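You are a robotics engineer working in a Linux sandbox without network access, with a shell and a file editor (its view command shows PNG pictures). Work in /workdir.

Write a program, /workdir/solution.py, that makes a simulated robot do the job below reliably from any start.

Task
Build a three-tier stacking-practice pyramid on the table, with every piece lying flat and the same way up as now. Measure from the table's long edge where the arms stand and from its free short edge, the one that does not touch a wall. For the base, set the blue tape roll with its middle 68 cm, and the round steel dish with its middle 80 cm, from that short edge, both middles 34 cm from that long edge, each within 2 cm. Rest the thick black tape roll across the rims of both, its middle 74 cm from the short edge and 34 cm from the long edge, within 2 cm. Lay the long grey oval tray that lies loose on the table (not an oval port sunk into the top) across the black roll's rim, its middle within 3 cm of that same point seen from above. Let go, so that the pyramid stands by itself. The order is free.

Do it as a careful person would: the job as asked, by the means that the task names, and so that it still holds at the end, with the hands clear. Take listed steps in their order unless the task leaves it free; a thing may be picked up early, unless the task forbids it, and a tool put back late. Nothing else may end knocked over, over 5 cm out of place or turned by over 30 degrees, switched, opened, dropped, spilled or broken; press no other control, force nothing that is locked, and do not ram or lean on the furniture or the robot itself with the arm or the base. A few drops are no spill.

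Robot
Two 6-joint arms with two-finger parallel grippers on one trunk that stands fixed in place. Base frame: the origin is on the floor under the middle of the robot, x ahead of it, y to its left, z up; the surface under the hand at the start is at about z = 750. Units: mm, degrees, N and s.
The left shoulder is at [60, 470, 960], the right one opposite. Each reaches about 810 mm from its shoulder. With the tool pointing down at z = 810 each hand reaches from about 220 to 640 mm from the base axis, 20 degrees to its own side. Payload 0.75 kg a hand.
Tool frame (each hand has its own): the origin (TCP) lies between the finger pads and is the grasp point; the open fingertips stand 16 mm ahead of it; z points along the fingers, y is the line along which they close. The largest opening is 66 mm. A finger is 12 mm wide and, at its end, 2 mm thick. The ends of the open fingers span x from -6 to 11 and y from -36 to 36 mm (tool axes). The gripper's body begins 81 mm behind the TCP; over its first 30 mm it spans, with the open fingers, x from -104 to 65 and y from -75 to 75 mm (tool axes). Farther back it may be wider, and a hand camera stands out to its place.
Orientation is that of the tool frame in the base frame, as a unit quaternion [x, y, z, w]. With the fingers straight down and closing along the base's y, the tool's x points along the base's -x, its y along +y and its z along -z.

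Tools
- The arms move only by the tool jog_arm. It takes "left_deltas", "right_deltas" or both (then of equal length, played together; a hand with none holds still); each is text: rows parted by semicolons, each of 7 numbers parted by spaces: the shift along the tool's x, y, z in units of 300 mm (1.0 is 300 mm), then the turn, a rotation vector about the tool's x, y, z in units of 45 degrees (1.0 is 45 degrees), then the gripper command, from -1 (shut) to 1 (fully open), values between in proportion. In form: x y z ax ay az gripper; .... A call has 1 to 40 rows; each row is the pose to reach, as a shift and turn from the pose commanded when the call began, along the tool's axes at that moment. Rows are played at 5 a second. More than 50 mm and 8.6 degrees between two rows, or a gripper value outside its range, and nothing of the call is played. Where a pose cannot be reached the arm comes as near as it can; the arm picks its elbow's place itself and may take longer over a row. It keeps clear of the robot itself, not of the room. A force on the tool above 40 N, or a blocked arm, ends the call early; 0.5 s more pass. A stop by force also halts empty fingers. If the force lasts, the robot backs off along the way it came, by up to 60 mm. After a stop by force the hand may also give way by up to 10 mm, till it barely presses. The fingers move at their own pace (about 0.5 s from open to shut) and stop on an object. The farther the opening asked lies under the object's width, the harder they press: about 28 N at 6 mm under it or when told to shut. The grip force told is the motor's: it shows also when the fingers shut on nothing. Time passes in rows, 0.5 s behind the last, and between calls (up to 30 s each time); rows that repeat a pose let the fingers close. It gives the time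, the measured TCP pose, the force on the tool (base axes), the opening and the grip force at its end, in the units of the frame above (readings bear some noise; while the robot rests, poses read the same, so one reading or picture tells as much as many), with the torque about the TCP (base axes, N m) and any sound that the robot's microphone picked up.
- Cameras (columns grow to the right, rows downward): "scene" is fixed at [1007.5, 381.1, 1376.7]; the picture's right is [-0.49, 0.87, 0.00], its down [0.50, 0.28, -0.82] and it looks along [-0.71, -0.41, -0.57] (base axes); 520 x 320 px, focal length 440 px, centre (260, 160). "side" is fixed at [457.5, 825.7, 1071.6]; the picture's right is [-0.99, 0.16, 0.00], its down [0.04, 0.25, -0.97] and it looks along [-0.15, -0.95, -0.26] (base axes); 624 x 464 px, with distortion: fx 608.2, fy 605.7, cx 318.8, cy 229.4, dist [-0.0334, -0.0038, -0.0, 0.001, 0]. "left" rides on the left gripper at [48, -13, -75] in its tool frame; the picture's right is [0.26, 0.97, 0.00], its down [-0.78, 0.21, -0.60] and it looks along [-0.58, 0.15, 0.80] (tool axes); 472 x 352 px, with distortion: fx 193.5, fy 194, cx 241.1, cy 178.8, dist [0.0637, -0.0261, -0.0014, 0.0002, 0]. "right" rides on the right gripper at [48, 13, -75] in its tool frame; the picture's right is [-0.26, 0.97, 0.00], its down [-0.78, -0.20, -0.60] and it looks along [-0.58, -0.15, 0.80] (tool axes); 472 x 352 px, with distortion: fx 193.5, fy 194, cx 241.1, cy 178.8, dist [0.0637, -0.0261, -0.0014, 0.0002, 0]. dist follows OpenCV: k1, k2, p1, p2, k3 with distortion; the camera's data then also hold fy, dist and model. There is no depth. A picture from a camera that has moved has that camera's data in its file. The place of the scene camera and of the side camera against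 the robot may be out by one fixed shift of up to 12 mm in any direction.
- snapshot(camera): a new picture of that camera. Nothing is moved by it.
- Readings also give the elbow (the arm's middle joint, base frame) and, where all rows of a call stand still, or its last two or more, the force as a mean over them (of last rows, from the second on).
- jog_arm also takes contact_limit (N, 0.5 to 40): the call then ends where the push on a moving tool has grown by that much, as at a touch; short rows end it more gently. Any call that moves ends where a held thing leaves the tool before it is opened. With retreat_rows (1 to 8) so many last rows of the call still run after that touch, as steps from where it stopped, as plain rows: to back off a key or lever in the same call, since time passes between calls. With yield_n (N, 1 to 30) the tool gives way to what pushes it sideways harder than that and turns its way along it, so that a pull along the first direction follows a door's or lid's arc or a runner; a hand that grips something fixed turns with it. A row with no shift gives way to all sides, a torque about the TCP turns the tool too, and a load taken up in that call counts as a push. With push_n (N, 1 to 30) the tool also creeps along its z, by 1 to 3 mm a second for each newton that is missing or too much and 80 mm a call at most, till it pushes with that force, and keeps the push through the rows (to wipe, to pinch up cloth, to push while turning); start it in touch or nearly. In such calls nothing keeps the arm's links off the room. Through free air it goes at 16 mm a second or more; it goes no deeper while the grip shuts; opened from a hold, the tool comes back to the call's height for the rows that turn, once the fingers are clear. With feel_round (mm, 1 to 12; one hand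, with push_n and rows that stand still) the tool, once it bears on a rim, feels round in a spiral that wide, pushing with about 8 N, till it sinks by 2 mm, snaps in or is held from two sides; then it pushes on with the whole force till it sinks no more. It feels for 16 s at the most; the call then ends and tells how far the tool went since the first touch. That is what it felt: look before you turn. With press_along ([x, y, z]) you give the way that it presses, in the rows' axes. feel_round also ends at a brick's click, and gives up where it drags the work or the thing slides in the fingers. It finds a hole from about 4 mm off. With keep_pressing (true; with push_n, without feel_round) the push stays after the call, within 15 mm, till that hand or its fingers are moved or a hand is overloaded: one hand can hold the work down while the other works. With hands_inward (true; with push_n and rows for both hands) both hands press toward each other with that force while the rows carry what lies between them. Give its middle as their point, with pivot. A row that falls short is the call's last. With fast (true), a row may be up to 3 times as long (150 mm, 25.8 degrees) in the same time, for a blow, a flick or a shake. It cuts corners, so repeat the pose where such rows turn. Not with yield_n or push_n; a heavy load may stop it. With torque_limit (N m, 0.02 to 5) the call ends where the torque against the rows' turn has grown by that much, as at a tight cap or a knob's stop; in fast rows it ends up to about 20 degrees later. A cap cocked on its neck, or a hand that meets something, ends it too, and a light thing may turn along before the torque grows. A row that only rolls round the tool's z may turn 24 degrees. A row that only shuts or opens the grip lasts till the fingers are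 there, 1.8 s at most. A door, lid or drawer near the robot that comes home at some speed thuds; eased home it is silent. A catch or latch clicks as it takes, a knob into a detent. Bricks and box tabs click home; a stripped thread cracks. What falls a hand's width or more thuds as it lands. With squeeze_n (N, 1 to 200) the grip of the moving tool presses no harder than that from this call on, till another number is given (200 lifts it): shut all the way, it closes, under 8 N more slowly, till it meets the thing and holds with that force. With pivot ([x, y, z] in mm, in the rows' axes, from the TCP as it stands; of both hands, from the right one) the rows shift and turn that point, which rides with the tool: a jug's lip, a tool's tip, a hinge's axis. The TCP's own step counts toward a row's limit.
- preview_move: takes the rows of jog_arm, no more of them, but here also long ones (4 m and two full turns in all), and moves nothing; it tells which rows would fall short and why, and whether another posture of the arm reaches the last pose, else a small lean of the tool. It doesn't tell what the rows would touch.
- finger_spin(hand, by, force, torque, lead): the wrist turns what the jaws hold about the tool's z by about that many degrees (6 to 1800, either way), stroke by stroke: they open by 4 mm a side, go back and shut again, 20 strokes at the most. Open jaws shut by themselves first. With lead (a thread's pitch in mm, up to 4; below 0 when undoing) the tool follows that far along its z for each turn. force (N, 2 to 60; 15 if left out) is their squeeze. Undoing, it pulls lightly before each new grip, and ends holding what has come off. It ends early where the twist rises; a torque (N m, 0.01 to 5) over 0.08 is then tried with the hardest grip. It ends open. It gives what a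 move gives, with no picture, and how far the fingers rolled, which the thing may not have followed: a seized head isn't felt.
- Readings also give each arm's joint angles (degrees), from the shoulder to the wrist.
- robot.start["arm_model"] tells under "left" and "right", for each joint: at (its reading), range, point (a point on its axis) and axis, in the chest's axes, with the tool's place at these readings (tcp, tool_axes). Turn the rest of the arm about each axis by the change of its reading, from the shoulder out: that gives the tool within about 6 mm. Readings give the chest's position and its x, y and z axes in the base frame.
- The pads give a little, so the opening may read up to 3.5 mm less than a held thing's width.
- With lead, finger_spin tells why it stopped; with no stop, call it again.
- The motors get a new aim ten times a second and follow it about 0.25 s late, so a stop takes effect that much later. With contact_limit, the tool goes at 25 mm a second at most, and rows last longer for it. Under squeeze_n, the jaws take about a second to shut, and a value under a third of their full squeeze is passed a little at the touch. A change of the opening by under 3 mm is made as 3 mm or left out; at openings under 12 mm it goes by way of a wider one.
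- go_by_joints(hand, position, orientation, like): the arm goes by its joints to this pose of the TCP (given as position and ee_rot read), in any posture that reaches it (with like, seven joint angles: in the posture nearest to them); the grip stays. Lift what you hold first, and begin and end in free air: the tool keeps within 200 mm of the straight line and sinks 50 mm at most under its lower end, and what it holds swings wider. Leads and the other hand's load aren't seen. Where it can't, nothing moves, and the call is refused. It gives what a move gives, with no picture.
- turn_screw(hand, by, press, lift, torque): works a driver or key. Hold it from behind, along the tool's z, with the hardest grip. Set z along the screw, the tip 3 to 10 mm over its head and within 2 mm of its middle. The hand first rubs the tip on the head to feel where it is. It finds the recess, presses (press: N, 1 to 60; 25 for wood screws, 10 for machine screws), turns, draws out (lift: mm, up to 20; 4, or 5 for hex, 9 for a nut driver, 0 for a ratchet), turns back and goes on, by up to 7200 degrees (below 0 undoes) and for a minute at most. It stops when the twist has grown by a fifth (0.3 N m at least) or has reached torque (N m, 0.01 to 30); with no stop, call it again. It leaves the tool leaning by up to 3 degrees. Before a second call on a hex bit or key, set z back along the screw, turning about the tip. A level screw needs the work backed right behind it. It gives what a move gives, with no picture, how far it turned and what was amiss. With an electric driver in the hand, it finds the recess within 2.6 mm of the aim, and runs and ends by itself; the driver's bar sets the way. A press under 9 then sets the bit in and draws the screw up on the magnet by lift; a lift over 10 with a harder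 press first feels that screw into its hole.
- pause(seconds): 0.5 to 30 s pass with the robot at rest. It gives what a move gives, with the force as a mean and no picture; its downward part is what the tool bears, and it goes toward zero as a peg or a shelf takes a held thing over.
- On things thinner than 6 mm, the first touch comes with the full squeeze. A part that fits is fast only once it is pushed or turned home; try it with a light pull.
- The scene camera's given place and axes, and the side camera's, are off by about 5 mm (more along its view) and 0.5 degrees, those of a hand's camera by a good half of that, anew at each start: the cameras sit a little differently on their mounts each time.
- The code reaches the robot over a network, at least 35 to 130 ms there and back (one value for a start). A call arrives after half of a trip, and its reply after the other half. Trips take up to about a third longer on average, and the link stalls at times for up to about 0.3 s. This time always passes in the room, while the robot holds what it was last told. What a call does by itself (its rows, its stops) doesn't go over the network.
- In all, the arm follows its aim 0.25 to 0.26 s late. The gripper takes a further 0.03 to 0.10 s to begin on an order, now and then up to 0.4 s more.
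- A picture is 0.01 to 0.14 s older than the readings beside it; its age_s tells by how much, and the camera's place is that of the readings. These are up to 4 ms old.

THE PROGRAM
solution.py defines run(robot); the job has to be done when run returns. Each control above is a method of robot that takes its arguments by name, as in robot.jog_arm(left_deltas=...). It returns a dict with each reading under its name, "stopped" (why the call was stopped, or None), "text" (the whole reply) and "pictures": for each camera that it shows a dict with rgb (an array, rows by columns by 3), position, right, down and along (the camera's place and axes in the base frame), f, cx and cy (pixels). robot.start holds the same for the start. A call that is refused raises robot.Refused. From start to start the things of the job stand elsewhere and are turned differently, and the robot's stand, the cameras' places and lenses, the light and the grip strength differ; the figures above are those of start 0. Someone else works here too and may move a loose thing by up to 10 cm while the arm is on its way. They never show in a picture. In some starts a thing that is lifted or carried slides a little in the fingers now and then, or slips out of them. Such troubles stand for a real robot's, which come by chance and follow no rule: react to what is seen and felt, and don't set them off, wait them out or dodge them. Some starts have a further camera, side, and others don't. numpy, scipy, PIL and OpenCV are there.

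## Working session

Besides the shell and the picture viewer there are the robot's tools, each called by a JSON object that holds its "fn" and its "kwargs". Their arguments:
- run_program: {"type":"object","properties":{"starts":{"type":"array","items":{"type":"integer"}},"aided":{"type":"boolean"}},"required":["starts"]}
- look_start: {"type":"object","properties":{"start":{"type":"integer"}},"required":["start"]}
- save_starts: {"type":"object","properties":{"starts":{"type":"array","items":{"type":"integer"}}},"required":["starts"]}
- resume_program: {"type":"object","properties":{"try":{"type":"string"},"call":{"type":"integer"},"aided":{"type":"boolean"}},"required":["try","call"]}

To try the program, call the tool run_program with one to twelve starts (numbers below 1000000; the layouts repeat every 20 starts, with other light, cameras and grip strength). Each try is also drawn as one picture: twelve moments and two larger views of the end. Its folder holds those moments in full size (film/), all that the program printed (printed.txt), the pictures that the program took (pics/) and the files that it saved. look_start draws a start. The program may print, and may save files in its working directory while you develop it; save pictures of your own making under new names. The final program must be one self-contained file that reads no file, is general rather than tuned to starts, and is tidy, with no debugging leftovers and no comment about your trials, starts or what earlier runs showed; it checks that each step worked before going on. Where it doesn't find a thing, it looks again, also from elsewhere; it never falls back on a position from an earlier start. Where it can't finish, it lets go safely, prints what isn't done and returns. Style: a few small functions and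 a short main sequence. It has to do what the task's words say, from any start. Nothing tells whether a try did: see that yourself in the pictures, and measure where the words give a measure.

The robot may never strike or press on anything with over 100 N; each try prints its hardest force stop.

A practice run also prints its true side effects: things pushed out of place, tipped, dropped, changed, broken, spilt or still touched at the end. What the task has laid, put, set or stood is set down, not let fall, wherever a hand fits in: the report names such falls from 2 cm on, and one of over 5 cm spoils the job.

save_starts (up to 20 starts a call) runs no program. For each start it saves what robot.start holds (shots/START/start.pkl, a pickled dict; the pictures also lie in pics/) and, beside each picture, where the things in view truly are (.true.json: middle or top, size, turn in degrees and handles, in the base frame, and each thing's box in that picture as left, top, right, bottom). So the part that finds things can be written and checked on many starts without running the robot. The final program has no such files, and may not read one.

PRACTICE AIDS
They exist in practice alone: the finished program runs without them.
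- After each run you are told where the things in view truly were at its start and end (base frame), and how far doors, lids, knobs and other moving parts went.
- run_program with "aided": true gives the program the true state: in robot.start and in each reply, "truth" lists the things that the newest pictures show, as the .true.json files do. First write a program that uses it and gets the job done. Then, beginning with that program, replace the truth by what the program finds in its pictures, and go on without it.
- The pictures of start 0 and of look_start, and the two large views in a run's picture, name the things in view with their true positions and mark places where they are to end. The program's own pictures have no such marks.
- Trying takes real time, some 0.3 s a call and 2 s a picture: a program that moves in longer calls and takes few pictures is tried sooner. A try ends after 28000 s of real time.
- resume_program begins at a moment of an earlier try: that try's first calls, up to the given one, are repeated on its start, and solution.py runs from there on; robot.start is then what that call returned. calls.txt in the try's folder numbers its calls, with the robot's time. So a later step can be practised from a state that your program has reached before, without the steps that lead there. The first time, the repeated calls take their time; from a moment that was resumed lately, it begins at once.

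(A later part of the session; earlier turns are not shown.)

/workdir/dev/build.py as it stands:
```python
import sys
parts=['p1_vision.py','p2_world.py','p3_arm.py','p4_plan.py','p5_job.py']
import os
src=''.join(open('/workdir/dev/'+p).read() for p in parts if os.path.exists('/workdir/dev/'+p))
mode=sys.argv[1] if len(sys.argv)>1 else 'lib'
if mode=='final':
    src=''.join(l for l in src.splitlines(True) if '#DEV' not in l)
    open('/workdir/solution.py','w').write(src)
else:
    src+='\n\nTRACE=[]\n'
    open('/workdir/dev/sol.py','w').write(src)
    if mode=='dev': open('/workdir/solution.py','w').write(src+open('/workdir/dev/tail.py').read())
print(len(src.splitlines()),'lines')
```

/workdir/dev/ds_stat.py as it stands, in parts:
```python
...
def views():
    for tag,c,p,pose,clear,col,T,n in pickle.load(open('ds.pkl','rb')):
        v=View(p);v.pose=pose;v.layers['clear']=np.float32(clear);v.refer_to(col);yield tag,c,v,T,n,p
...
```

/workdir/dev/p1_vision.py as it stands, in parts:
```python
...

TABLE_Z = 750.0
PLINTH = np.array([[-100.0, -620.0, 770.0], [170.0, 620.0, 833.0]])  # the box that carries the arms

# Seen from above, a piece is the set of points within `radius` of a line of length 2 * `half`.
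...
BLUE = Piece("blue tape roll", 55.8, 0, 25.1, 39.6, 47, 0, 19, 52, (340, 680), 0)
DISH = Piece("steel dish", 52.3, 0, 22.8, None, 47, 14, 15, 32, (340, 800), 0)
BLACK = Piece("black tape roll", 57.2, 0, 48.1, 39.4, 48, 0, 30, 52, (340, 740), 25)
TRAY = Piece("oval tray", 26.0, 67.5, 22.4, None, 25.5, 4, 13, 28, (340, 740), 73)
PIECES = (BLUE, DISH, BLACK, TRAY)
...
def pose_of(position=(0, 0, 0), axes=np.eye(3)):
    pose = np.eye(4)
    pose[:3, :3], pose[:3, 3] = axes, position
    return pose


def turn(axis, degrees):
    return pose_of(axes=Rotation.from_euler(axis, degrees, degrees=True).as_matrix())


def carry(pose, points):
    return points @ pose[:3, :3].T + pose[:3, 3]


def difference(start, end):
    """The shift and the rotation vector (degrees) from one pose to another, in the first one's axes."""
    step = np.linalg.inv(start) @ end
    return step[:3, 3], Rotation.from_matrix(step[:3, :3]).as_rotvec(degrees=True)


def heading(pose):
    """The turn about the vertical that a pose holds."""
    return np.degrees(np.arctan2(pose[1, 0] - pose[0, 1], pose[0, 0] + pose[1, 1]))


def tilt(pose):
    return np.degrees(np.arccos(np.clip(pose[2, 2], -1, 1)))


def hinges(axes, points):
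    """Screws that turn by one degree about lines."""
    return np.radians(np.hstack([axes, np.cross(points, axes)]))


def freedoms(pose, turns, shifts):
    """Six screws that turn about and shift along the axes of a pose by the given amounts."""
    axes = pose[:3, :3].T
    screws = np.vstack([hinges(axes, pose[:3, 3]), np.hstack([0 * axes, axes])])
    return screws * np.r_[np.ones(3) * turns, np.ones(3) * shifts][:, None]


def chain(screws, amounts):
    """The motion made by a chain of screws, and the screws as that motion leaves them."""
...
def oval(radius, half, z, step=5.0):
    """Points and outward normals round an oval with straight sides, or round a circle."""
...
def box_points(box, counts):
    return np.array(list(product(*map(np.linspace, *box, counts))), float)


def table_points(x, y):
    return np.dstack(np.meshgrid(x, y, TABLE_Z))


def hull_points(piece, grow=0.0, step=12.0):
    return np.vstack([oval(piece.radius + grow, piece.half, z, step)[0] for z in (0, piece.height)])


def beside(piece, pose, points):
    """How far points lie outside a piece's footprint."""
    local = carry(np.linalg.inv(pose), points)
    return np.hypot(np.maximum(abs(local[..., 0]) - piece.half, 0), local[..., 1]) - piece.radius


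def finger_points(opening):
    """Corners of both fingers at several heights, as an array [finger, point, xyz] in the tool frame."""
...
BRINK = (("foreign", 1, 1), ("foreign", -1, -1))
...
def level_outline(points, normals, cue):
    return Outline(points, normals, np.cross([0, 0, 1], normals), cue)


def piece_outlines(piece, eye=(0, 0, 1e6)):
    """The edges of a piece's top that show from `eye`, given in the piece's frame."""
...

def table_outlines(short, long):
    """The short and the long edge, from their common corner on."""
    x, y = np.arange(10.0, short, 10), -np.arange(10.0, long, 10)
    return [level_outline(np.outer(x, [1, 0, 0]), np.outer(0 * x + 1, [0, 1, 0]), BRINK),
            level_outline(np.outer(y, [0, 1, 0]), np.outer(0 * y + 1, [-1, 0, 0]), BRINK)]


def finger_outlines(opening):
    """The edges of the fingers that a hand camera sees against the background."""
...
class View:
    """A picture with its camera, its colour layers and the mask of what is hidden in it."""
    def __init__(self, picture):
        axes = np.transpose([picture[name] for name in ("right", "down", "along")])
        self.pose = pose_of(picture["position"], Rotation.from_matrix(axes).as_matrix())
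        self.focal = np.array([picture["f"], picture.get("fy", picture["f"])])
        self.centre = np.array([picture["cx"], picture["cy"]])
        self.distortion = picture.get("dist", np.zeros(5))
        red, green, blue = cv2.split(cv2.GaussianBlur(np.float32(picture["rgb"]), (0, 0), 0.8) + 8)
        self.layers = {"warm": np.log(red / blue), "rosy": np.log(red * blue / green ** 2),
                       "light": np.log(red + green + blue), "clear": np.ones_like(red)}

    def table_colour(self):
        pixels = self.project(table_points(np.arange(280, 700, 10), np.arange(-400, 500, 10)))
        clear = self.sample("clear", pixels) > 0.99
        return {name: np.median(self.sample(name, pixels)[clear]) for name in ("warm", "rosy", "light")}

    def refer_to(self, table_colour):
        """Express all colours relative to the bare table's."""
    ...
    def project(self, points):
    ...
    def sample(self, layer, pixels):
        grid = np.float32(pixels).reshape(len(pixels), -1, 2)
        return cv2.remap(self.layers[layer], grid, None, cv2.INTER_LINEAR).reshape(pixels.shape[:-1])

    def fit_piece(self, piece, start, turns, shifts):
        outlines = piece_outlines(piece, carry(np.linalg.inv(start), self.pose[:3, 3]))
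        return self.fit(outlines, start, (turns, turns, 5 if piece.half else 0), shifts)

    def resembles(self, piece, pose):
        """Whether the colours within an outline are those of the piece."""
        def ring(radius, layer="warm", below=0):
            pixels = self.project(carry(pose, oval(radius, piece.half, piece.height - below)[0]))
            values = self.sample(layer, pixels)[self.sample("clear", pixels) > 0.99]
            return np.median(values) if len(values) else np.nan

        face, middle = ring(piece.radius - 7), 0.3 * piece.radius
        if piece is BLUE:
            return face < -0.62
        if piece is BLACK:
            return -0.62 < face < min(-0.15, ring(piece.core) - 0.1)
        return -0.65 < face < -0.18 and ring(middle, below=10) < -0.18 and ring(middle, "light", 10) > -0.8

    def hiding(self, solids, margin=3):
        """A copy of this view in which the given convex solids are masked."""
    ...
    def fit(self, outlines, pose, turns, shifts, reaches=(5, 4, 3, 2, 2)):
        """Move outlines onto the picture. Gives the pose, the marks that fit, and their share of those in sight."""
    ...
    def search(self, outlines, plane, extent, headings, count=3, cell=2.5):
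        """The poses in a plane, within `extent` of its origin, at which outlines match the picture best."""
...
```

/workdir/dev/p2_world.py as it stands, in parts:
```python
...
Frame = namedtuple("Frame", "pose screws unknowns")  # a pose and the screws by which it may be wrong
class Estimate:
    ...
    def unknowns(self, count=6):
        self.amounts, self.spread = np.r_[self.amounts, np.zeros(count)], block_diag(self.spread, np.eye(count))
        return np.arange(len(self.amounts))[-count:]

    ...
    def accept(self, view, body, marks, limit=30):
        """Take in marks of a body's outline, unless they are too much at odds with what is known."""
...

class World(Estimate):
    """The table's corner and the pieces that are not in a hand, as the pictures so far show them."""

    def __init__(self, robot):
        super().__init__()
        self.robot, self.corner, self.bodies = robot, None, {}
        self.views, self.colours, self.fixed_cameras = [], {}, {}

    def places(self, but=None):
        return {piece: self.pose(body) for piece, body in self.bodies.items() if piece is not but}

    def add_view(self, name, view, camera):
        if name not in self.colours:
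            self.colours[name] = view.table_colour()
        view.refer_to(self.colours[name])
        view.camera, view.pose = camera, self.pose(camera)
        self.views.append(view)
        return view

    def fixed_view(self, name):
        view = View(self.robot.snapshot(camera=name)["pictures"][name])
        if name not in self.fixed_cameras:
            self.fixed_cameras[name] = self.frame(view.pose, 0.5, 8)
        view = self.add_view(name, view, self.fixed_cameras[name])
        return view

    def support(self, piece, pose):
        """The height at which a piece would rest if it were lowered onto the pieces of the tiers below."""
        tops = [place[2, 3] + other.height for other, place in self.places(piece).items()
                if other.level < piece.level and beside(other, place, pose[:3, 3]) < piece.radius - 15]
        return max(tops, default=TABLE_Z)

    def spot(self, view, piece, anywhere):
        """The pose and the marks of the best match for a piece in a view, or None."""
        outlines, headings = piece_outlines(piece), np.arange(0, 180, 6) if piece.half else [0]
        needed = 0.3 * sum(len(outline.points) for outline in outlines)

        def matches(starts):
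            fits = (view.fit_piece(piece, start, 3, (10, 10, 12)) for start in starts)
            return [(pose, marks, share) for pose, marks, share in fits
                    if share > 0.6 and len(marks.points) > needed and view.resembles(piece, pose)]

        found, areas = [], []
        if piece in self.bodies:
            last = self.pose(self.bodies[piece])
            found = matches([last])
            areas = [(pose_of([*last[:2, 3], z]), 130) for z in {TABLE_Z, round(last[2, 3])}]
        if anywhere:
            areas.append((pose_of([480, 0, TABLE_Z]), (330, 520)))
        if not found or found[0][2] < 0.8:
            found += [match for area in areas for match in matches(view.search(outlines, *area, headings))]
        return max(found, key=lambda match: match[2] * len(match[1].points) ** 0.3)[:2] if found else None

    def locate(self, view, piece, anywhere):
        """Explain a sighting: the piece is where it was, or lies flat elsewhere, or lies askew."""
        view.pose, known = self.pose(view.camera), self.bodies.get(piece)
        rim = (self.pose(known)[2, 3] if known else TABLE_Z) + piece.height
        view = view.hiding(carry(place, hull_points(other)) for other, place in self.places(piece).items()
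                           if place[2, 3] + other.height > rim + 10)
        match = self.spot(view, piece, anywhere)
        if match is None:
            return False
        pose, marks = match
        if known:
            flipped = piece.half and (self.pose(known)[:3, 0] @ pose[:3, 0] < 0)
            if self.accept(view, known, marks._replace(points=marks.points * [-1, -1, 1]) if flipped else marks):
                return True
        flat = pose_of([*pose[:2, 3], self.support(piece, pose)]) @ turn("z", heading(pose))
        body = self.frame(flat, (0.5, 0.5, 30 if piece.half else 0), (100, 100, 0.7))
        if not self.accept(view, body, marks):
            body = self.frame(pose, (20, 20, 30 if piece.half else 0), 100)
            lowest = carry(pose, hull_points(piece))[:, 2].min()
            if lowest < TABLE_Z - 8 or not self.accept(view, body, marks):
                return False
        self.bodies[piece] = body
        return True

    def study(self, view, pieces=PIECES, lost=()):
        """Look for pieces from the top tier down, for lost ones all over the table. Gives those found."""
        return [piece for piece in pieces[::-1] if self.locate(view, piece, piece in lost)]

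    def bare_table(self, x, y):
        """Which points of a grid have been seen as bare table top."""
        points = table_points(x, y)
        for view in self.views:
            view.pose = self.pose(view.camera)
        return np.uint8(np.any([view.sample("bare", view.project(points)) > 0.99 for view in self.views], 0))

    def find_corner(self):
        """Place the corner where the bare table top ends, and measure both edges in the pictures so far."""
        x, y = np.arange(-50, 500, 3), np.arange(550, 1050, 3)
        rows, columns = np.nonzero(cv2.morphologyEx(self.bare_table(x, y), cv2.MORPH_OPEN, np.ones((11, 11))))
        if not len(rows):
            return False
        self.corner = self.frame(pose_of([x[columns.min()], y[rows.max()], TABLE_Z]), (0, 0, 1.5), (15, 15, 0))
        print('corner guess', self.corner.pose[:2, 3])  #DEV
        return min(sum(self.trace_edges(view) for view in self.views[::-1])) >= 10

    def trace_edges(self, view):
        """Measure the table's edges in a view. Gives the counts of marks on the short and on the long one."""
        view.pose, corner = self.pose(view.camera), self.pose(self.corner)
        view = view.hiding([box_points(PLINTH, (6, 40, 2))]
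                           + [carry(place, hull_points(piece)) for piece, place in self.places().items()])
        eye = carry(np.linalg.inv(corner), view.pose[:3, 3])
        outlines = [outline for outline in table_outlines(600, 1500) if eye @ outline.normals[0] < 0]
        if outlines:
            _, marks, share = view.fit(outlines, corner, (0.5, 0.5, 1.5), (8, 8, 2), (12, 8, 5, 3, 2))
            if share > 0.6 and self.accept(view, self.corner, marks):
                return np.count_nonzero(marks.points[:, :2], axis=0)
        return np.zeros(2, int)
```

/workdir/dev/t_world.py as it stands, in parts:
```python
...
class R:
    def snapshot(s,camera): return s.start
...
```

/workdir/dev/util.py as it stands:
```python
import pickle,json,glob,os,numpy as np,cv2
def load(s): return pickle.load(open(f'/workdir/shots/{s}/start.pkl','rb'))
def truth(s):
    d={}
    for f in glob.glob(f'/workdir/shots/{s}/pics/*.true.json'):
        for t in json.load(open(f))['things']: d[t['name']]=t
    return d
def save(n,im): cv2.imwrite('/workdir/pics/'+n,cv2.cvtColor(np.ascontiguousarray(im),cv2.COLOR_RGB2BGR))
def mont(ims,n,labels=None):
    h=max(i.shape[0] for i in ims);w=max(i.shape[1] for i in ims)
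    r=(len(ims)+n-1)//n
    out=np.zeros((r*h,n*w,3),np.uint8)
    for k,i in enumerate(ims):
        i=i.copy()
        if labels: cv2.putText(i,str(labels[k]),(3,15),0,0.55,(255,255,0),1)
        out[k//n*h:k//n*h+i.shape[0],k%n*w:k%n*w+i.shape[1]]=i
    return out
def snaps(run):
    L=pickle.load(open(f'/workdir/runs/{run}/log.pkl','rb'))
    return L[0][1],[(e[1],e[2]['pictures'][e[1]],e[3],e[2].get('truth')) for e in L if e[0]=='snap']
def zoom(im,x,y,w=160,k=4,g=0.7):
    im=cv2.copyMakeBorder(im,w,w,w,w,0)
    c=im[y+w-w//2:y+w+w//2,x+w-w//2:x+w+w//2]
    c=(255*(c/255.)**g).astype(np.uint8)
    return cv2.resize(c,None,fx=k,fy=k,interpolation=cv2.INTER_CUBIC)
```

View /workdir/pics/a.png

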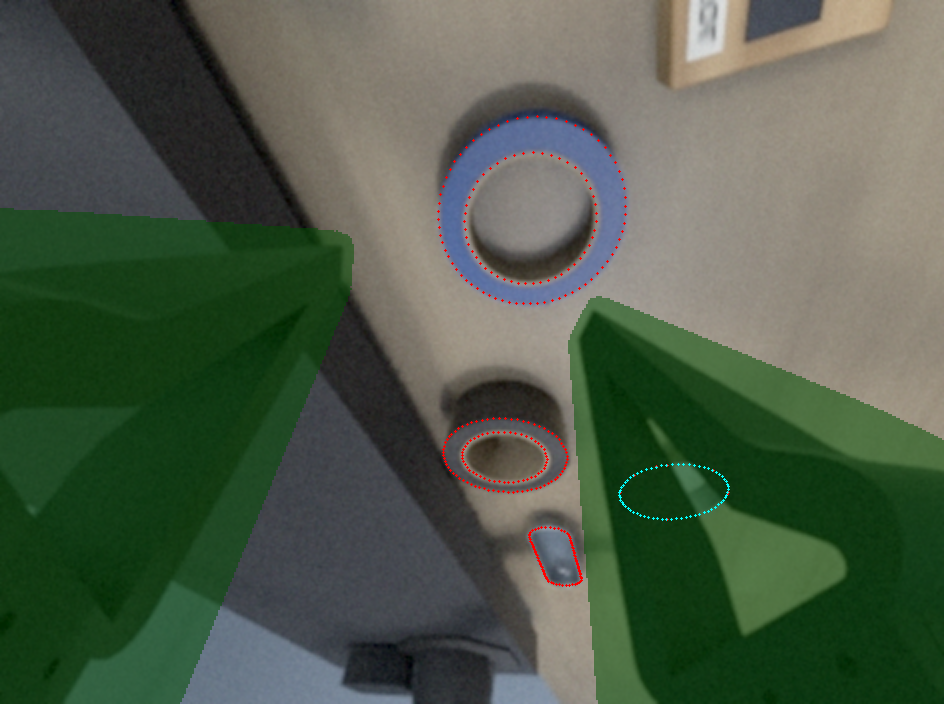

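```bash
cd /workdir/dev && python - <<'E'
s=open('p1_vision.py').read()
s=s.replace('''    x, y = np.arange(10.0, short, 10), -np.arange(10.0, long, 10)
    return [level_outline(np.outer(x, [1, 0, 0]), np.outer(0 * x + 1, [0, 1, 0]), BRINK),
            level_outline(np.outer(y, [0, 1, 0]), np.outer(0 * y + 1, [-1, 0, 0]), BRINK)]''',
'''    edges = ((box_points([[20, -BEVEL, 0], [600, -BEVEL, 0]], (59, 1, 1)), (0, 1, 0)),
             (box_points([[BEVEL, -20, 0], [BEVEL, -1500, 0]], (1, 149, 1)), (-1, 0, 0)))
    return [level_outline(points, np.tile(normal, (len(points), 1)), BRINK) for points, normal in edges]''')
s=s.replace("def table_outlines(short, long):","def table_outlines():")
s=s.replace("TABLE_Z = 750.0\n","TABLE_Z = 750.0\nBEVEL = 2.5  # the table's top face ends this far short of its edges\n")
s=s.replace('''def heading(pose):''','''def raised(pose, rise):
    return pose_of([0, 0, rise]) @ pose


def backed(tool, distance):
    return tool @ pose_of([0, 0, -distance])


def heading(pose):''')
s=s.replace('''    return points @ pose[:3, :3].T + pose[:3, 3]
''','''    return points @ pose[:3, :3].T + pose[:3, 3]


def carry_all(poses, points):
    return np.einsum("nij,pj->npi", poses[:, :3, :3], points) + poses[:, None, :3, 3]
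''')
s=s.replace('''    def resembles(''','''    def shown(self, piece, pose):
        """The share of a piece's rim that is in sight."""
        return self.sample("clear", self.project(carry(pose, piece_outlines(piece)[0].points))).mean()

    def resembles(''')
open('p1_vision.py','w').write(s)

s=open('p2_world.py').read()
a=s.index('class World');
s=s[:a]+'''class World(Estimate):
    """The table's corner and the pieces that are not in a hand, as the pictures so far show them."""

    def __init__(self, robot):
        super().__init__()
        self.robot, self.corner, self.bodies = robot, None, {}
        self.views, self.colours, self.fixed_cameras = [], {}, {}

    def place(self, piece):
        return self.pose(self.bodies[piece])

    def places(self, but=None):
        return {piece: self.place(piece) for piece in self.bodies if piece is not but}

    def goal(self, piece):
        return self.pose(self.corner) @ pose_of([piece.goal[0], -piece.goal[1], piece.level])

    def add_view(self, name, view, camera):
        view.camera, view.pose = camera, self.pose(camera)
        if name not in self.colours:
            self.colours[name] = view.table_colour()
        view.refer_to(self.colours[name])
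        self.views.append(view)
        return view

    def fixed_view(self, name):
        view = View(self.robot.snapshot(camera=name)["pictures"][name])
        if name not in self.fixed_cameras:
            self.fixed_cameras[name] = self.frame(view.pose, 0.5, 8)
        return self.add_view(name, view, self.fixed_cameras[name])

    def support(self, piece, pose):
        """The height at which a piece would rest if it were lowered onto the pieces of the tiers below."""
        tops = [place[2, 3] + other.height for other, place in self.places().items()
                if other.level < piece.level and beside(other, place, pose[:3, 3]) < piece.radius - 15]
        return max(tops, default=TABLE_Z)

    def spot(self, view, piece):
        """The best match for a piece: where it was, else near there, or anywhere if its place is unknown."""
        def matches(starts, least_share, least_shown):
            fits = (view.fit_piece(piece, start, 3, (10, 10, 12)) for start in starts)
            return [(share * view.shown(piece, pose) ** 0.3, pose, marks) for pose, marks, share in fits
                    if share > least_share and view.shown(piece, pose) > least_shown and view.resembles(piece, pose)]

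        last, extent, found = pose_of([480, 0, TABLE_Z]), (330, 520), []
        if piece in self.bodies:
            last, extent = self.place(piece), 130
            if view.shown(piece, last) < 0.25:
                return None
            found = matches([last], 0.6, 0.2)
        if not found or found[0][0] < 0.8:
            headings = heading(last) + (np.arange(-90, 90, 6) if piece.half else np.zeros(1))
            for z in {TABLE_Z, TABLE_Z + piece.level}:
                starts = view.search(piece_outlines(piece), pose_of([*last[:2, 3], z]), extent, headings)
                found += matches(starts, 0.68, 0.45)
        return max(found, key=lambda match: match[0])[1:] if found else None

    def locate(self, view, piece):
        """Explain a sighting: the piece is where it was, or lies flat elsewhere, or lies askew."""
        view.pose, known = self.pose(view.camera), self.bodies.get(piece)
        rim = (self.pose(known)[2, 3] if known else TABLE_Z) + piece.height
        view = view.hiding(carry(place, hull_points(other)) for other, place in self.places(piece).items()
                           if place[2, 3] + other.height > rim + 10)
        match = self.spot(view, piece)
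        if match is None:
            return False
        pose, marks = match
        if known and self.accept(view, known, marks):
            return True
        flat = pose_of([*pose[:2, 3], self.support(piece, pose)]) @ turn("z", heading(pose))
        body = self.frame(flat, (0.5, 0.5, 30 if piece.half else 0), (100, 100, 0.7))
        if not self.accept(view, body, marks):
            body = self.frame(pose, (20, 20, 30 if piece.half else 0), 100)
            if carry(pose, hull_points(piece))[:, 2].min() < TABLE_Z - 8 or not self.accept(view, body, marks):
                return False
        self.bodies[piece] = body
        note('new body', piece.name, self.pose(body)[:3, 3], 'tilt %.1f' % tilt(self.pose(body)), np.array(TRACE[-3:]))  #DEV
        return True

    def study(self, view, but=None):
        """Measure all that a view shows, from the top tier down. Gives the pieces found."""
        found = {piece for piece in PIECES[::-1] if piece is not but and self.locate(view, piece)}
        if self.corner:
            self.trace_edges(view)
        draw(self, view, found)  #DEV
        return found

    def bare_table(self, points):
        """Which points of a grid have been seen as bare table top."""
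        for view in self.views:
            view.pose = self.pose(view.camera)
        return np.uint8(np.any([view.sample("bare", view.project(points)) > 0.99 for view in self.views], 0))

    def find_corner(self):
        """Place the corner where the bare table top ends, and measure both edges in the pictures so far."""
        points = table_points(np.arange(-50, 500, 3), np.arange(550, 1050, 3))
        top = points[cv2.morphologyEx(self.bare_table(points), cv2.MORPH_OPEN, np.ones((11, 11))) > 0]
        if len(top):
            guess = pose_of([top[:, 0].min() - 7, top[:, 1].max() + 7, TABLE_Z])
            self.corner = self.frame(guess, (0, 0, 1.5), (15, 15, 0))
            note('corner guess', guess[:2, 3])  #DEV
            if min(sum(self.trace_edges(view) for view in self.views[::-1])) < 10:
                self.corner = None
        return self.corner is not None

    def trace_edges(self, view):
        """Measure the table's edges in a view. Gives the counts of marks on the short and on the long one."""
        view.pose, corner = self.pose(view.camera), self.pose(self.corner)
        view = view.hiding([box_points(PLINTH, (6, 40, 2))]
                           + [carry(place, hull_points(piece)) for piece, place in self.places().items()])
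        eye = carry(np.linalg.inv(corner), view.pose[:3, 3])
        outlines = [outline for outline in table_outlines() if eye @ outline.normals[0] < 0]
        if outlines:
            _, marks, share = view.fit(outlines, corner, (0.5, 0.5, 1.5), (8, 8, 2), (12, 8, 5, 3, 2))
            if share > 0.6 and self.accept(view, self.corner, marks):
                return (abs(marks.points[:, :2]) > BEVEL).sum(0)
        return np.zeros(2, int)
'''
open('p2_world.py','w').write(s)
E
cat > p3_arm.py <<'E'


# ---------------------------------------------------------------- the arms

class Mishap(Exception):
    """A step did not go as planned."""


class Arm:
    """One arm. Its poses are true ones: what it reads, corrected by the errors estimated so far."""

    JOINTS = [0, 1, 3, 4, 5, 6]
    JOINT_ERRORS = np.array([1.2, 0.8, 0.8, 3.5, 1.5, 3.5])
    REACH = 598  # from the shoulder to the wrist

    def __init__(self, world, side):
        self.world, self.side, self.reading = world, side, world.robot.start
        model, chest = self.reading["arm_model"][side], np.array(self.reading["chest position"])
        self.rest, self.limits, axes, points = (np.array(model[key])[self.JOINTS]
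                                                for key in ("at", "range", "axis", "point"))
        self.screws, self.shoulder = hinges(axes, points + chest), points[1] + chest
        self.rest_pose = pose_of(model["tcp"] + chest, square(model["tool_axes"]))
        self.wrist = carry(np.linalg.inv(self.rest_pose), points[4] + chest)
        self.errors, self.mount, self.wobble = world.unknowns(12), world.unknowns(), world.unknowns()
        self.opening = WIDE_OPEN

    def read(self, name):
        return self.reading[f"{self.side}_{name}"]

    def joints(self):
        return np.array(self.read("joint angles"))[self.JOINTS]

    def forward(self, joints):
        move, screws = chain(self.screws, joints - self.rest)
        return move @ self.rest_pose, screws

    def frame(self, joints):
        """The tool with its errors: a wobble that is new in each picture, the arm's stand, the joints' zeros."""
        pose, screws = self.forward(joints)
        screws = np.vstack([freedoms(pose, 0.25, 1.2), freedoms(pose_of(self.shoulder), 0.5, 5),
                            screws * self.JOINT_ERRORS[:, None]])
        return Frame(pose, screws, np.r_[self.wobble, self.errors])

    def pose(self, joints=None):
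        return self.world.pose(self.frame(self.joints() if joints is None else joints))

    def stretch(self, poses):
        return np.linalg.norm(carry_all(poses, self.wrist[None])[:, 0] - self.shoulder, axis=1)

    def solve(self, goal):
        """The joint angles that bring the tool to a pose."""
        joints = self.rest
        for _ in range(30):
            pose, screws = self.pose(joints), self.forward(joints)[1]
            shift, spin = (pose[:3, :3] @ part for part in difference(pose, goal))
            slope = np.hstack([screws[:, :3], screws[:, 3:] + np.cross(screws[:, :3], pose[:3, 3])])
            step = np.linalg.lstsq(slope.T, np.r_[np.radians(spin), shift], rcond=None)[0]
            joints = (joints + step * min(1, 25 / abs(step).max()) + 180) % 360 - 180
            if abs(step).max() < 0.03 and (abs(joints - self.limits.mean(1)) < np.ptp(self.limits, axis=1) / 2 - 5).all():
                return joints
        raise Mishap(f"the {self.side} hand cannot reach its aim")

    def route(self, start, end):
        """Joint angles from one posture to another, in steps that make rows of a modest size."""
        poses = [self.forward(joints)[0] for joints in np.linspace(start, end, 9)]
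        steps = np.linalg.norm([difference(*pair) for pair in zip(poses, poses[1:])], axis=2)
        return np.linspace(start, end, int(8 * (steps / (25, 6)).max()) + 2)

    def play(self, poses):
        """Make the moves from the first pose to the others. Tells whether they ran to their end."""
        rows = [np.r_[shift / 300, spin / 45, self.opening / 33 - 1]
                for shift, spin in (difference(poses[0], pose) for pose in poses[1:])]
        text = ";".join(" ".join(f"{value:.5f}" for value in row) for row in rows)
        self.reading = self.world.robot.jog_arm(**{self.side + "_deltas": text})
        if self.reading["stopped"]: note('STOPPED', self.reading["stopped"], self.read("wrist_force"))  #DEV
        return not self.reading["stopped"]

    def set_opening(self, opening):
        self.opening = opening
        self.play([np.eye(4)] * 4)

    def go(self, goal, within=10.0):
        """Move to a pose and make up for the joints' give. Gives the distance that is left."""
        for _ in range(5):
            poses = [self.forward(joints)[0] for joints in self.route(self.joints(), self.solve(goal))]
            poses.append(poses[-1])
            if not all(self.play(poses[i:i + 26]) for i in range(0, len(poses) - 1, 25)):
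                raise Mishap(f"the {self.side} arm was stopped: {self.reading['stopped']}")
            shift, spin = np.linalg.norm(difference(self.pose(), goal), axis=1)
            note('  go', self.side, goal[:3, 3], 'err', self.pose()[:3, 3] - goal[:3, 3], '%.1f' % spin, 'F', self.read("wrist_force"), 'r%.0f' % self.stretch(goal[None])[0], level=1)  #DEV
            if max(shift, 2 * spin) < within or self.read("wrist_force")[2] > 18:
                break
        return shift

    def view(self):
        """A picture from the hand's camera, with the fingers masked."""
        view = View(self.world.robot.snapshot(camera=self.side)["pictures"][self.side])
        self.wobble = self.world.unknowns()
        tool, mount = self.frame(self.joints()), freedoms(view.pose, 0.35, 3)
        camera = Frame(view.pose, np.vstack([tool.screws, mount]), np.r_[tool.unknowns, self.mount])
        if self.side not in self.world.colours:
            self.find_fingers(view, tool.pose, Frame(view.pose, mount, self.mount))
        view.pose = self.world.pose(camera)
        view = view.hiding(carry(self.pose(), finger_points(self.read("opening"))), 4)
        return self.world.add_view(self.side, view, camera)

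    def find_fingers(self, view, tool, camera):
        """Measure how the camera sits against the fingers."""
        view = view.hiding([])
        view.camera = camera
        view.refer_to(view.hiding(carry(tool, finger_points(WIDE_OPEN)), 10).table_colour())
        _, marks, share = view.fit(finger_outlines(self.read("opening")), tool, 0.3, 3, (16, 12, 8, 5, 3, 2))
        if share > 0.5:
            self.world.accept(view, self.world.frame(tool, 0.2, 0.3), marks)
E
cat > p4_plan.py <<'E'


# ---------------------------------------------------------------- planning

Plan = namedtuple("Plan", "piece arm grip target")  # grip: the tool's pose in the piece's frame


class Relief:
    """A map of the heights of all that a hand with a given piece has to keep clear of."""

    CELL, CLUTTER = 4, 45
    GRID = table_points(np.arange(0, 900, CELL), np.arange(-700, 700, CELL))

    def __init__(self, world, piece):
        free = world.bare_table(self.GRID) | (beside(piece, world.place(piece), self.GRID) < 15)
        heights = np.where(cv2.morphologyEx(free, cv2.MORPH_CLOSE, np.ones((3, 3))), TABLE_Z, TABLE_Z + self.CLUTTER)
        heights[self.GRID[..., 0] < PLINTH[1, 0]] = PLINTH[1, 2] + 5
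        for other, place in world.places(piece).items():
            heights[beside(other, place, self.GRID) < 2] = carry(place, hull_points(other))[:, 2].max()
        self.heights = cv2.dilate(heights, np.ones((3, 3)))

    def clearance(self, poses, points):
        """For each pose, how far the lowest of the points that it carries is above what stands there."""
        points = carry_all(poses, points)
        cells = np.int32(np.round((points[..., 1::-1] - self.GRID[0, 0, 1::-1]) / self.CELL))
        rows, columns = np.moveaxis(np.clip(cells, 0, np.subtract(self.heights.shape, 1)), -1, 0)
        return (points[..., 2] - self.heights[rows, columns]).min(1)


def hand_points(opening):
    return np.vstack([*finger_points(opening), box_points([[-104, -75, -81], [65, 75, -81]], (6, 6, 1))])


def grips(piece):
    """Ways to pinch a piece's wall, leaning along it more or less, with the cost of each."""
    poses, costs = [], []
    for (point, normal), side, lean in product(zip(*oval(piece.wall, piece.half, piece.height - piece.depth / 2, 11)),
                                               (0, 180), (0, 10, 20, 30)):
        off_centre = abs(point[0]) if piece.half else 0
        if off_centre < 40:
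            wall = pose_of(point) @ turn("z", np.degrees(np.arctan2(-normal[0], normal[1]))) @ turn("x", -piece.flare)
            poses.append(wall @ turn("z", side) @ turn("y", 180 - lean) @ pose_of([-4, 0, piece.depth / 2 - 16]))
            costs.append(lean + off_centre)
    return np.array(poses), np.array(costs, float)


def strain(arm, relief, piece, tools):
    """The cost of having the open hand at each pose; infinite where it has no room or cannot reach."""
    stretch = arm.stretch(tools)
    outward = tools[:, :2, 3] - arm.shoulder[:2]
    facing = -(tools[:, :2, 0] * outward).sum(1) / np.linalg.norm(outward, axis=1)
    cost = (np.maximum(stretch - 500, 0) / 15) ** 2 + 3 * (1 - facing)
    cost[(stretch > arm.REACH - 10) | (facing < -0.85)] = np.inf
    for spare, price in ((0, np.inf), (20, 15)):
        open_to = np.isfinite(cost)
        cost[open_to] += np.where(relief.clearance(tools[open_to], hand_points(piece.opening + spare)) < 1, price, 0)
    return cost


def plan_move(world, arms, relief, piece, spot, failed):
    """The easiest way to bring a piece to a spot with one hand, or None."""
    place, (poses, costs), options = world.place(piece), grips(piece), []
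    for plan in failed:
        if plan.piece is piece:
            costs += 25 * (np.linalg.norm(poses[:, :3, 3] - plan.grip[:3, 3], axis=1) < 20)
    for arm in arms:
        taking = costs + strain(arm, relief, piece, place @ poses)
        usable = np.isfinite(taking)
        for angle in range(-135, 136, 15) if usable.any() else ():
            target = spot @ turn("z", heading(place) + angle)
            total = taking[usable] + strain(arm, relief, piece, target @ poses[usable]) + abs(angle) / 20
            options += [(cost, Plan(piece, arm, grip, target)) for cost, grip in zip(total, poses[usable]) if cost < np.inf]
    for cost, plan in sorted(options, key=lambda option: option[0])[:40]:
        try:
            postures = [plan.arm.solve(raised(pose @ plan.grip, 50)) for pose in (place, plan.target)]
        except Mishap:
            continue
        if abs(postures[0] - postures[1]).max() < 170:
            note('plan', piece.name, plan.arm.side, 'cost %.0f' % cost, 'tilt %.0f' % (180 - tilt(plan.grip)), 'at', plan.grip[:2, 3], 'turn %.0f' % (heading(np.linalg.inv(place) @ plan.target)), 'r', plan.arm.stretch(np.array([place, plan.target]) @ plan.grip), 'to', plan.target[:3, 3])  #DEV
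            return plan
    return None


def overlap(piece, pose, other, place, margin):
    return beside(piece, pose, carry(place, hull_points(other))).min() < margin


def lying_on(world, piece):
    pose = world.place(piece)
    return [other for other, place in world.places(piece).items()
            if place[2, 3] > pose[2, 3] + 6 and overlap(piece, pose, other, place, 0)]


def in_place(world, piece):
    """Whether a piece lies flat at its goal. One that bears another is not disturbed for a trifle."""
    offset = np.linalg.inv(world.goal(piece)) @ world.place(piece)
    leeway = 15 if piece is TRAY or lying_on(world, piece) else 9
    return np.hypot(*offset[:2, 3]) < leeway and abs(offset[2, 3]) < 9 and tilt(offset) < 7


def in_the_way(world, piece):
    """The pieces that lie on this one or stray at its goal, the uppermost last."""
    strays = [other for other, place in world.places(piece).items()
              if not in_place(world, other) and overlap(piece, world.goal(piece), other, place, 8)]
    return sorted(lying_on(world, piece) + strays, key=lambda other: world.place(other)[2, 3])


def spare_spots(world, relief, piece):
    """Free spots on the table, clear of the pyramid's site, those in easy reach of both arms first."""
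    points = table_points(np.arange(240, 500, 20), np.arange(-300, 301, 20)).reshape(-1, 3)
    spots = np.array([pose_of(point) for point in points[np.argsort(np.hypot(points[:, 0] - 250, 2 * points[:, 1]))]])
    room = piece.radius + piece.half + 12
    free = relief.clearance(spots, np.vstack([oval(radius, 0, 1, 10)[0] for radius in np.linspace(10, room, 5)])) > 0
    for base in (BLUE, DISH):
        free &= beside(base, world.goal(base), spots[:, :3, 3]) > room + 15
    return spots[free][:12]


def next_plan(world, arms, failed):
    """The next move: a piece to its goal, or else to a spare spot, to clear the way or to change hands."""
    wrong = [piece for piece in PIECES if not in_place(world, piece)]
    piece = min(wrong, key=lambda piece: (piece.level, len(in_the_way(world, piece))))
    spots = [world.goal(piece)]
    if in_the_way(world, piece):
        piece, spots = in_the_way(world, piece)[-1], []
    while lying_on(world, piece):
        piece = lying_on(world, piece)[0]
    relief = Relief(world, piece)
    for spot in [*spots, *spare_spots(world, relief, piece)]:
        plan = plan_move(world, arms, relief, piece, spot, failed)
        if plan:
            return plan
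    raise Mishap(f"no hand can get at the {piece.name}")
E
python - <<'E'
s=open('/workdir/dev/p1_vision.py').read()
s=s.replace('''def turn(axis''','''def square(axes):
    """The rotation matrix nearest to three axes that were read with few digits."""
    return Rotation.from_matrix(np.transpose(axes)).as_matrix()


def turn(axis''')
s=s.replace('''        axes = np.transpose([picture[name] for name in ("right", "down", "along")])
        self.pose = pose_of(picture["position"], Rotation.from_matrix(axes).as_matrix())
''','''        self.pose = pose_of(picture["position"], square([picture[name] for name in ("right", "down", "along")]))
        self.rgb = picture["rgb"]  #DEV
''')
s=s.replace("TABLE_Z = 750.0\n","WIDE_OPEN = 66\nTABLE_Z = 750.0\n")
open('/workdir/dev/p1_vision.py','w').write(s)
s=open('/workdir/dev/build.py').read()
s=s.replace("src+='\\n\\nTRACE=[]\\n'","src+=open('/workdir/dev/devlib.py').read()")
open('/workdir/dev/build.py','w').write(s)
E
cat > devlib.py <<'E'


TRACE, NOTES, DRAWN, VERBOSE, CLOCK = [], [], [], [0], [0]
np.set_printoptions(suppress=True, precision=1, linewidth=200)


def note(*args, level=0):
    text = '[%d] ' % CLOCK[0] + ' '.join(str(a) for a in args)
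    NOTES.append(text)
    if level <= VERBOSE[0]:
        print(text)


def draw(world, view, found, extra=()):
    view.pose = world.pose(view.camera)
    im = (255 * (view.rgb / 255.) ** .7).astype(np.uint8)
    m = view.layers['clear'] < .5
    im[m] = im[m] // 4 * 3 + np.array([0, 30, 0], np.uint8)
    items = [(p, P, (255, 0, 0) if p in found else (0, 255, 255)) for p, P in world.places().items()] + list(extra)
    for p, P, col in items:
        for u in view.project(carry(P, np.vstack([o.points for o in piece_outlines(p)]))):
            u = np.int32(np.round(u))
            if 0 <= u[0] < im.shape[1] and 0 <= u[1] < im.shape[0]:
                im[u[1], u[0]] = col
    cv2.putText(im, str(CLOCK[0]), (3, im.shape[0] - 5), 0, .6, (255, 255, 0), 1)
    DRAWN.append(im)
E
python build.py
cat > t_plan.py <<'E'
from util import *
import sol,sys,time
from sol import *
NAME={BLUE:'masking tape',BLACK:'duct tape',DISH:'steel parts dish',TRAY:'left cable port cover'}
class R: pass
rng=np.random.default_rng(int(sys.argv[1]) if len(sys.argv)>1 else 0)
for s in range(20):
    S=load(s);T=truth(s);r=R();r.start=S;w=World(r);arms=[Arm(w,h) for h in('left','right')]
    x0,y0=T['left table side']['top'][0]-400,T['left table side']['top'][1]+740
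    w.corner=w.frame(pose_of([x0,y0,750]),0,0);b=T['screw practice block']['centre']
    w.bare_table=lambda P:np.uint8((P[...,0]>x0+5)&~((abs(P[...,0]-b[0])<46)&(abs(P[...,1]-b[1])<88)))
    for pc in PIECES:
        t=T[NAME[pc]];w.bodies[pc]=w.frame(pose_of([*t['centre'][:2],750])@turn('z',t['yaw'] if pc.half else 0),0,0)
    if len(sys.argv)>1:
        pc=PIECES[rng.integers(4)]
        for k in range(100):
            P=pose_of([*rng.normal(0,60,2),0])@w.place(pc)@turn('z',rng.normal(0,20));h=carry(P,hull_points(pc))
            if h[:,0].min()>max(175,x0) and not any(overlap(pc,P,o,Q,3) for o,Q in w.places(pc).items()) and w.bare_table(h).all():break
        w.bodies[pc]=w.frame(P,0,0)
    print('==',s,x0,y0)
    t0=time.time()
    for k in range(10):
        if all(in_place(w,p) for p in PIECES):break
        try:p=next_plan(w,arms,[])
        except Mishap as e: print('FAIL',e);break
        w.bodies[p.piece]=w.frame(p.target,0,0)
    print('steps',k,'time %.1f'%(time.time()-t0))
E
python t_plan.py
```

```text
776 lines
== 0 150.0 750.0
[0] plan blue tape roll left cost 12 tilt 0 at [-18.3  43.5] turn 0 r [352.6 544.6] to [490.  70. 750.]
[0] plan steel dish right cost 4 tilt 14 at [-19.3 -45.3] turn 0 r [419.6 510.7] to [490. -50. 750.]
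[0] plan black tape roll left cost 32 tilt 20 at [-46. -14.] turn 0 r [385.7 550.8] to [490.  10. 775.]
[0] plan oval tray right cost 43 tilt 30 at [ 2.8 26.2] turn -60 r [238.6 538.4] to [490.  10. 823.]
steps 4 time 0.4
== 1 100.0 800.0
[0] plan blue tape roll left cost 0 tilt 0 at [-42.5 -20.4] turn 0 r [462.7 501.2] to [440. 120. 750.]
[0] plan steel dish right cost 4 tilt 14 at [ -7.9 -48.6] turn 0 r [330.3 520. ] to [440.   0. 750.]
[0] plan black tape roll left cost 7 tilt 0 at [-40.   26.8] turn 0 r [521.6 514.6] to [440.  60. 775.]
[0] plan oval tray right cost 46 tilt 30 at [ 2.8 26.2] turn -45 r [289.3 548.7] to [440.  60. 823.]
steps 4 time 0.5
== 2 200.0 800.0
[0] plan blue tape roll left cost 16 tilt 0 at [-7.4 46.6] turn 30 r [286.6 548.9] to [540. 120. 750.]
[0] plan steel dish right cost 30 tilt 14 at [-19.3 -45.3] turn -15 r [501.7 574.8] to [540.   0. 750.]
[0] plan black tape roll left cost 34 tilt 20 at [14. 46.] turn 0 r [357.  553.1] to [540.  60. 775.]
[0] plan oval tray left cost 51 tilt 30 at [ 0.2 26.2] turn 60 r [551.5 530.4] to [540.  60. 823.]
steps 4 time 0.3
== 3 150.0 750.0
[0] plan blue tape roll left cost 12 tilt 0 at [-18.3  43.5] turn 0 r [343.7 544.8] to [490.  70. 750.]
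[0] plan steel dish right cost 4 tilt 14 at [-19.3 -45.3] turn 0 r [413.9 510.9] to [490. -50. 750.]
[0] plan black tape roll left cost 32 tilt 20 at [-46. -14.] turn 0 r [374.  550.8] to [490.  10. 775.]
[0] plan oval tray left cost 41 tilt 20 at [ 2.  26.2] turn 75 r [469.6 557.9] to [490.  10. 823.]
steps 4 time 0.4
== 4 150.0 750.0
[0] plan blue tape roll left cost 12 tilt 0 at [-45.4  12.9] turn -15 r [298.4 541.5] to [490.  70. 750.]
[0] plan steel dish right cost 4 tilt 14 at [-19.3 -45.3] turn 0 r [330.2 511. ] to [490. -50. 750.]
[0] plan black tape roll left cost 33 tilt 20 at [-48.   -3.4] turn 0 r [487.5 551.1] to [490.  10. 775.]
[0] plan oval tray right cost 43 tilt 30 at [ 2.8 26.2] turn -60 r [238.8 538.7] to [490.  10. 823.]
steps 4 time 0.4
== 5 150.0 800.0
[0] plan blue tape roll left cost 4 tilt 0 at [-7.4 46.6] turn 0 r [266.4 520.5] to [490. 120. 750.]
[0] plan steel dish right cost 13 tilt 14 at [-29.5 -39.4] turn 0 r [394.6 539.7] to [490.   0. 750.]
[0] plan black tape roll left cost 17 tilt 0 at [14.6 45.9] turn 45 r [424.  551.1] to [490.  60. 775.]
[0] plan oval tray right cost 62 tilt 30 at [ -0.2 -26.2] turn -15 r [244.5 579.1] to [490.  60. 823.]
steps 4 time 0.4
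== 6 150.0 750.0
[0] plan blue tape roll left cost 12 tilt 0 at [-18.3  43.5] turn 0 r [332.2 544.7] to [490.  70. 750.]
[0] plan steel dish right cost 8 tilt 14 at [-42.6 -24.6] turn 0 r [525.1 506.3] to [490. -50. 750.]
[0] plan black tape roll left cost 33 tilt 20 at [14. 46.] turn 0 r [342.6 550.4] to [490.  10. 775.]
[0] plan oval tray left cost 58 tilt 11 at [-7.2 26.2] turn 75 r [536.2 579.5] to [490.  10. 823.]
steps 4 time 0.4
== 7 250.0 850.0
[0] plan blue tape roll left cost 24 tilt 10 at [-46.3  -8.5] turn 0 r [509.8 552.4] to [590. 170. 750.]
[0] plan steel dish right cost 2 tilt 14 at [-44.5  21.1] turn 15 r [503.9 506.3] to [400. -40. 750.]
[0] plan steel dish left cost 47 tilt 14 at [26.3 41.6] turn 60 r [553.7 579.6] to [590.  50. 750.]
[0] plan black tape roll left cost 37 tilt 30 at [13.6 46.1] turn 0 r [384.4 533.7] to [590. 110. 775.]
[0] plan oval tray right cost 14 tilt 4 at [-2.5 26.2] turn -105 r [401. 532.] to [380.   0. 750.]
[0] plan oval tray left cost 39 tilt 30 at [ -0.2 -26.2] turn 0 r [469.7 537.7] to [590. 110. 823.]
steps 6 time 0.5
== 8 150.0 750.0
[0] plan blue tape roll left cost 13 tilt 0 at [-7.4 46.6] turn 15 r [476.5 544.5] to [490.  70. 750.]
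[0] plan steel dish right cost 4 tilt 14 at [-19.3 -45.3] turn 0 r [430.9 510.8] to [490. -50. 750.]
[0] plan black tape roll left cost 32 tilt 20 at [-46. -14.] turn 0 r [487.1 551.2] to [490.  10. 775.]
[0] plan oval tray right cost 42 tilt 30 at [ -0.2 -26.2] turn -15 r [319.6 541.8] to [490.  10. 823.]
steps 4 time 0.4
== 9 200.0 800.0
[0] plan blue tape roll left cost 15 tilt 0 at [-7.4 46.6] turn 30 r [223.5 548.8] to [540. 120. 750.]
[0] plan steel dish right cost 30 tilt 14 at [ -7.9 -48.6] turn -30 r [378.6 574.8] to [540.   0. 750.]
[0] plan black tape roll left cost 33 tilt 20 at [-46. -14.] turn 0 r [411.6 552. ] to [540.  60. 775.]
[0] plan oval tray right cost 96 tilt 30 at [35.8 26.2] turn -60 r [257.2 577.6] to [540.  60. 823.]
steps 4 time 0.3
== 10 200.0 800.0
[0] plan blue tape roll left cost 16 tilt 0 at [-7.4 46.6] turn 30 r [440.8 548.8] to [540. 120. 750.]
[0] plan steel dish right cost 31 tilt 14 at [ -7.9 -48.6] turn -30 r [365.1 574.8] to [540.   0. 750.]
[0] plan black tape roll left cost 34 tilt 20 at [14. 46.] turn 0 r [300.1 553. ] to [540.  60. 775.]
[0] plan oval tray left cost 43 tilt 30 at [ 0.2 26.2] turn 60 r [529.1 530.4] to [540.  60. 823.]
steps 4 time 0.3
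== 11 200.0 700.0
[0] plan blue tape roll left cost 42 tilt 30 at [11.5 45.6] turn 0 r [278.3 548.3] to [540.  20. 750.]
[0] plan steel dish right cost 5 tilt 14 at [-19.3 -45.3] turn 0 r [330.7 521.1] to [ 540. -100.  750.]
[0] plan black tape roll right cost 37 tilt 30 at [-42.   23.5] turn 0 r [444.6 537.1] to [540. -40. 775.]
[0] plan oval tray right cost 43 tilt 30 at [ 2.8 26.2] turn -60 r [239.9 539.8] to [540. -40. 823.]
steps 4 time 0.3
== 12 150.0 750.0
[0] plan blue tape roll left cost 12 tilt 0 at [-45.4  12.9] turn -15 r [364.5 541.1] to [490.  70. 750.]
[0] plan steel dish right cost 4 tilt 14 at [-19.3 -45.3] turn 0 r [329.2 510.9] to [490. -50. 750.]
[0] plan black tape roll left cost 33 tilt 20 at [14. 46.] turn 0 r [449.9 550.3] to [490.  10. 775.]
[0] plan oval tray right cost 43 tilt 30 at [ 2.8 26.2] turn -60 r [284.8 538.6] to [490.  10. 823.]
steps 4 time 0.4
== 13 150.0 750.0
[0] plan blue tape roll left cost 12 tilt 0 at [-18.3  43.5] turn 0 r [283.6 544.6] to [490.  70. 750.]
[0] plan steel dish right cost 4 tilt 14 at [-19.3 -45.3] turn 0 r [438.8 510.8] to [490. -50. 750.]
[0] plan black tape roll left cost 33 tilt 20 at [14. 46.] turn 0 r [423.2 550.3] to [490.  10. 775.]
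[0] plan oval tray right cost 42 tilt 30 at [ -0.2 -26.2] turn -15 r [277.5 541.9] to [490.  10. 823.]
steps 4 time 0.4
== 14 100.0 850.0
[0] plan blue tape roll left cost 0 tilt 0 at [25.4 39.8] turn 0 r [219.9 482. ] to [440. 170. 750.]
[0] plan steel dish right cost 15 tilt 14 at [ -7.9 -48.6] turn -15 r [461.3 548.4] to [440.  50. 750.]
[0] plan black tape roll left cost 1 tilt 0 at [14.6 45.9] turn 0 r [332.5 506.8] to [440. 110. 775.]
[0] plan oval tray left cost 45 tilt 30 at [ 0.2 26.2] turn 0 r [551.8 496.6] to [440. 110. 823.]
steps 4 time 0.4
== 15 100.0 750.0
[0] plan blue tape roll left cost 3 tilt 0 at [-7.4 46.6] turn 0 r [328.7 513.7] to [440.  70. 750.]
[0] plan steel dish right cost 2 tilt 14 at [  4.  -49.1] turn 0 r [443.7 501.5] to [440. -50. 750.]
[0] plan black tape roll left cost 18 tilt 0 at [ 4. 48.] turn 30 r [457.3 552.3] to [440.  10. 775.]
[0] plan oval tray right cost 33 tilt 20 at [ 1.  26.2] turn -60 r [280.2 538.8] to [440.  10. 823.]
steps 4 time 0.5
== 16 150.0 750.0
[0] plan blue tape roll left cost 12 tilt 0 at [-18.3  43.5] turn 0 r [341.8 544.9] to [490.  70. 750.]
[0] plan steel dish right cost 4 tilt 14 at [-47.3 -13.7] turn 0 r [481.3 515.1] to [490. -50. 750.]
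[0] plan black tape roll left cost 33 tilt 20 at [14. 46.] turn 0 r [354.  550.6] to [490.  10. 775.]
[0] plan oval tray right cost 42 tilt 30 at [ 2.8 26.2] turn -60 r [292.  538.4] to [490.  10. 823.]
steps 4 time 0.4
== 17 200.0 700.0
[0] plan blue tape roll left cost 41 tilt 30 at [-43.9 -16.9] turn 0 r [335. 548.] to [540.  20. 750.]
[0] plan steel dish right cost 5 tilt 14 at [-19.3 -45.3] turn 0 r [349.2 521.1] to [ 540. -100.  750.]
[0] plan black tape roll right cost 37 tilt 30 at [-42.   23.5] turn 0 r [371.7 537.2] to [540. -40. 775.]
[0] plan oval tray right cost 43 tilt 30 at [ 2.8 26.2] turn -60 r [231.1 539.9] to [540. -40. 823.]
steps 4 time 0.3
== 18 100.0 850.0
[0] plan blue tape roll left cost 0 tilt 0 at [25.4 39.8] turn 0 r [295.7 482. ] to [440. 170. 750.]
[0] plan steel dish right cost 15 tilt 14 at [ -7.9 -48.6] turn -15 r [428.3 548.4] to [440.  50. 750.]
[0] plan black tape roll left cost 1 tilt 0 at [14.6 45.9] turn 0 r [429.1 506.8] to [440. 110. 775.]
[0] plan oval tray right cost 73 tilt 30 at [13.8 26.2] turn -45 r [272.2 578. ] to [440. 110. 823.]
steps 4 time 0.5
== 19 150.0 750.0
[0] plan blue tape roll left cost 12 tilt 0 at [-41.   23.4] turn 0 r [317.5 541.9] to [490.  70. 750.]
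[0] plan steel dish right cost 4 tilt 14 at [-19.3 -45.3] turn 0 r [461.  510.9] to [490. -50. 750.]
[0] plan black tape roll left cost 33 tilt 20 at [-46. -14.] turn 0 r [509.8 551.1] to [490.  10. 775.]
[0] plan oval tray right cost 42 tilt 30 at [ -0.2 -26.2] turn -15 r [199.8 541.8] to [490.  10. 823.]
steps 4 time 0.4
```

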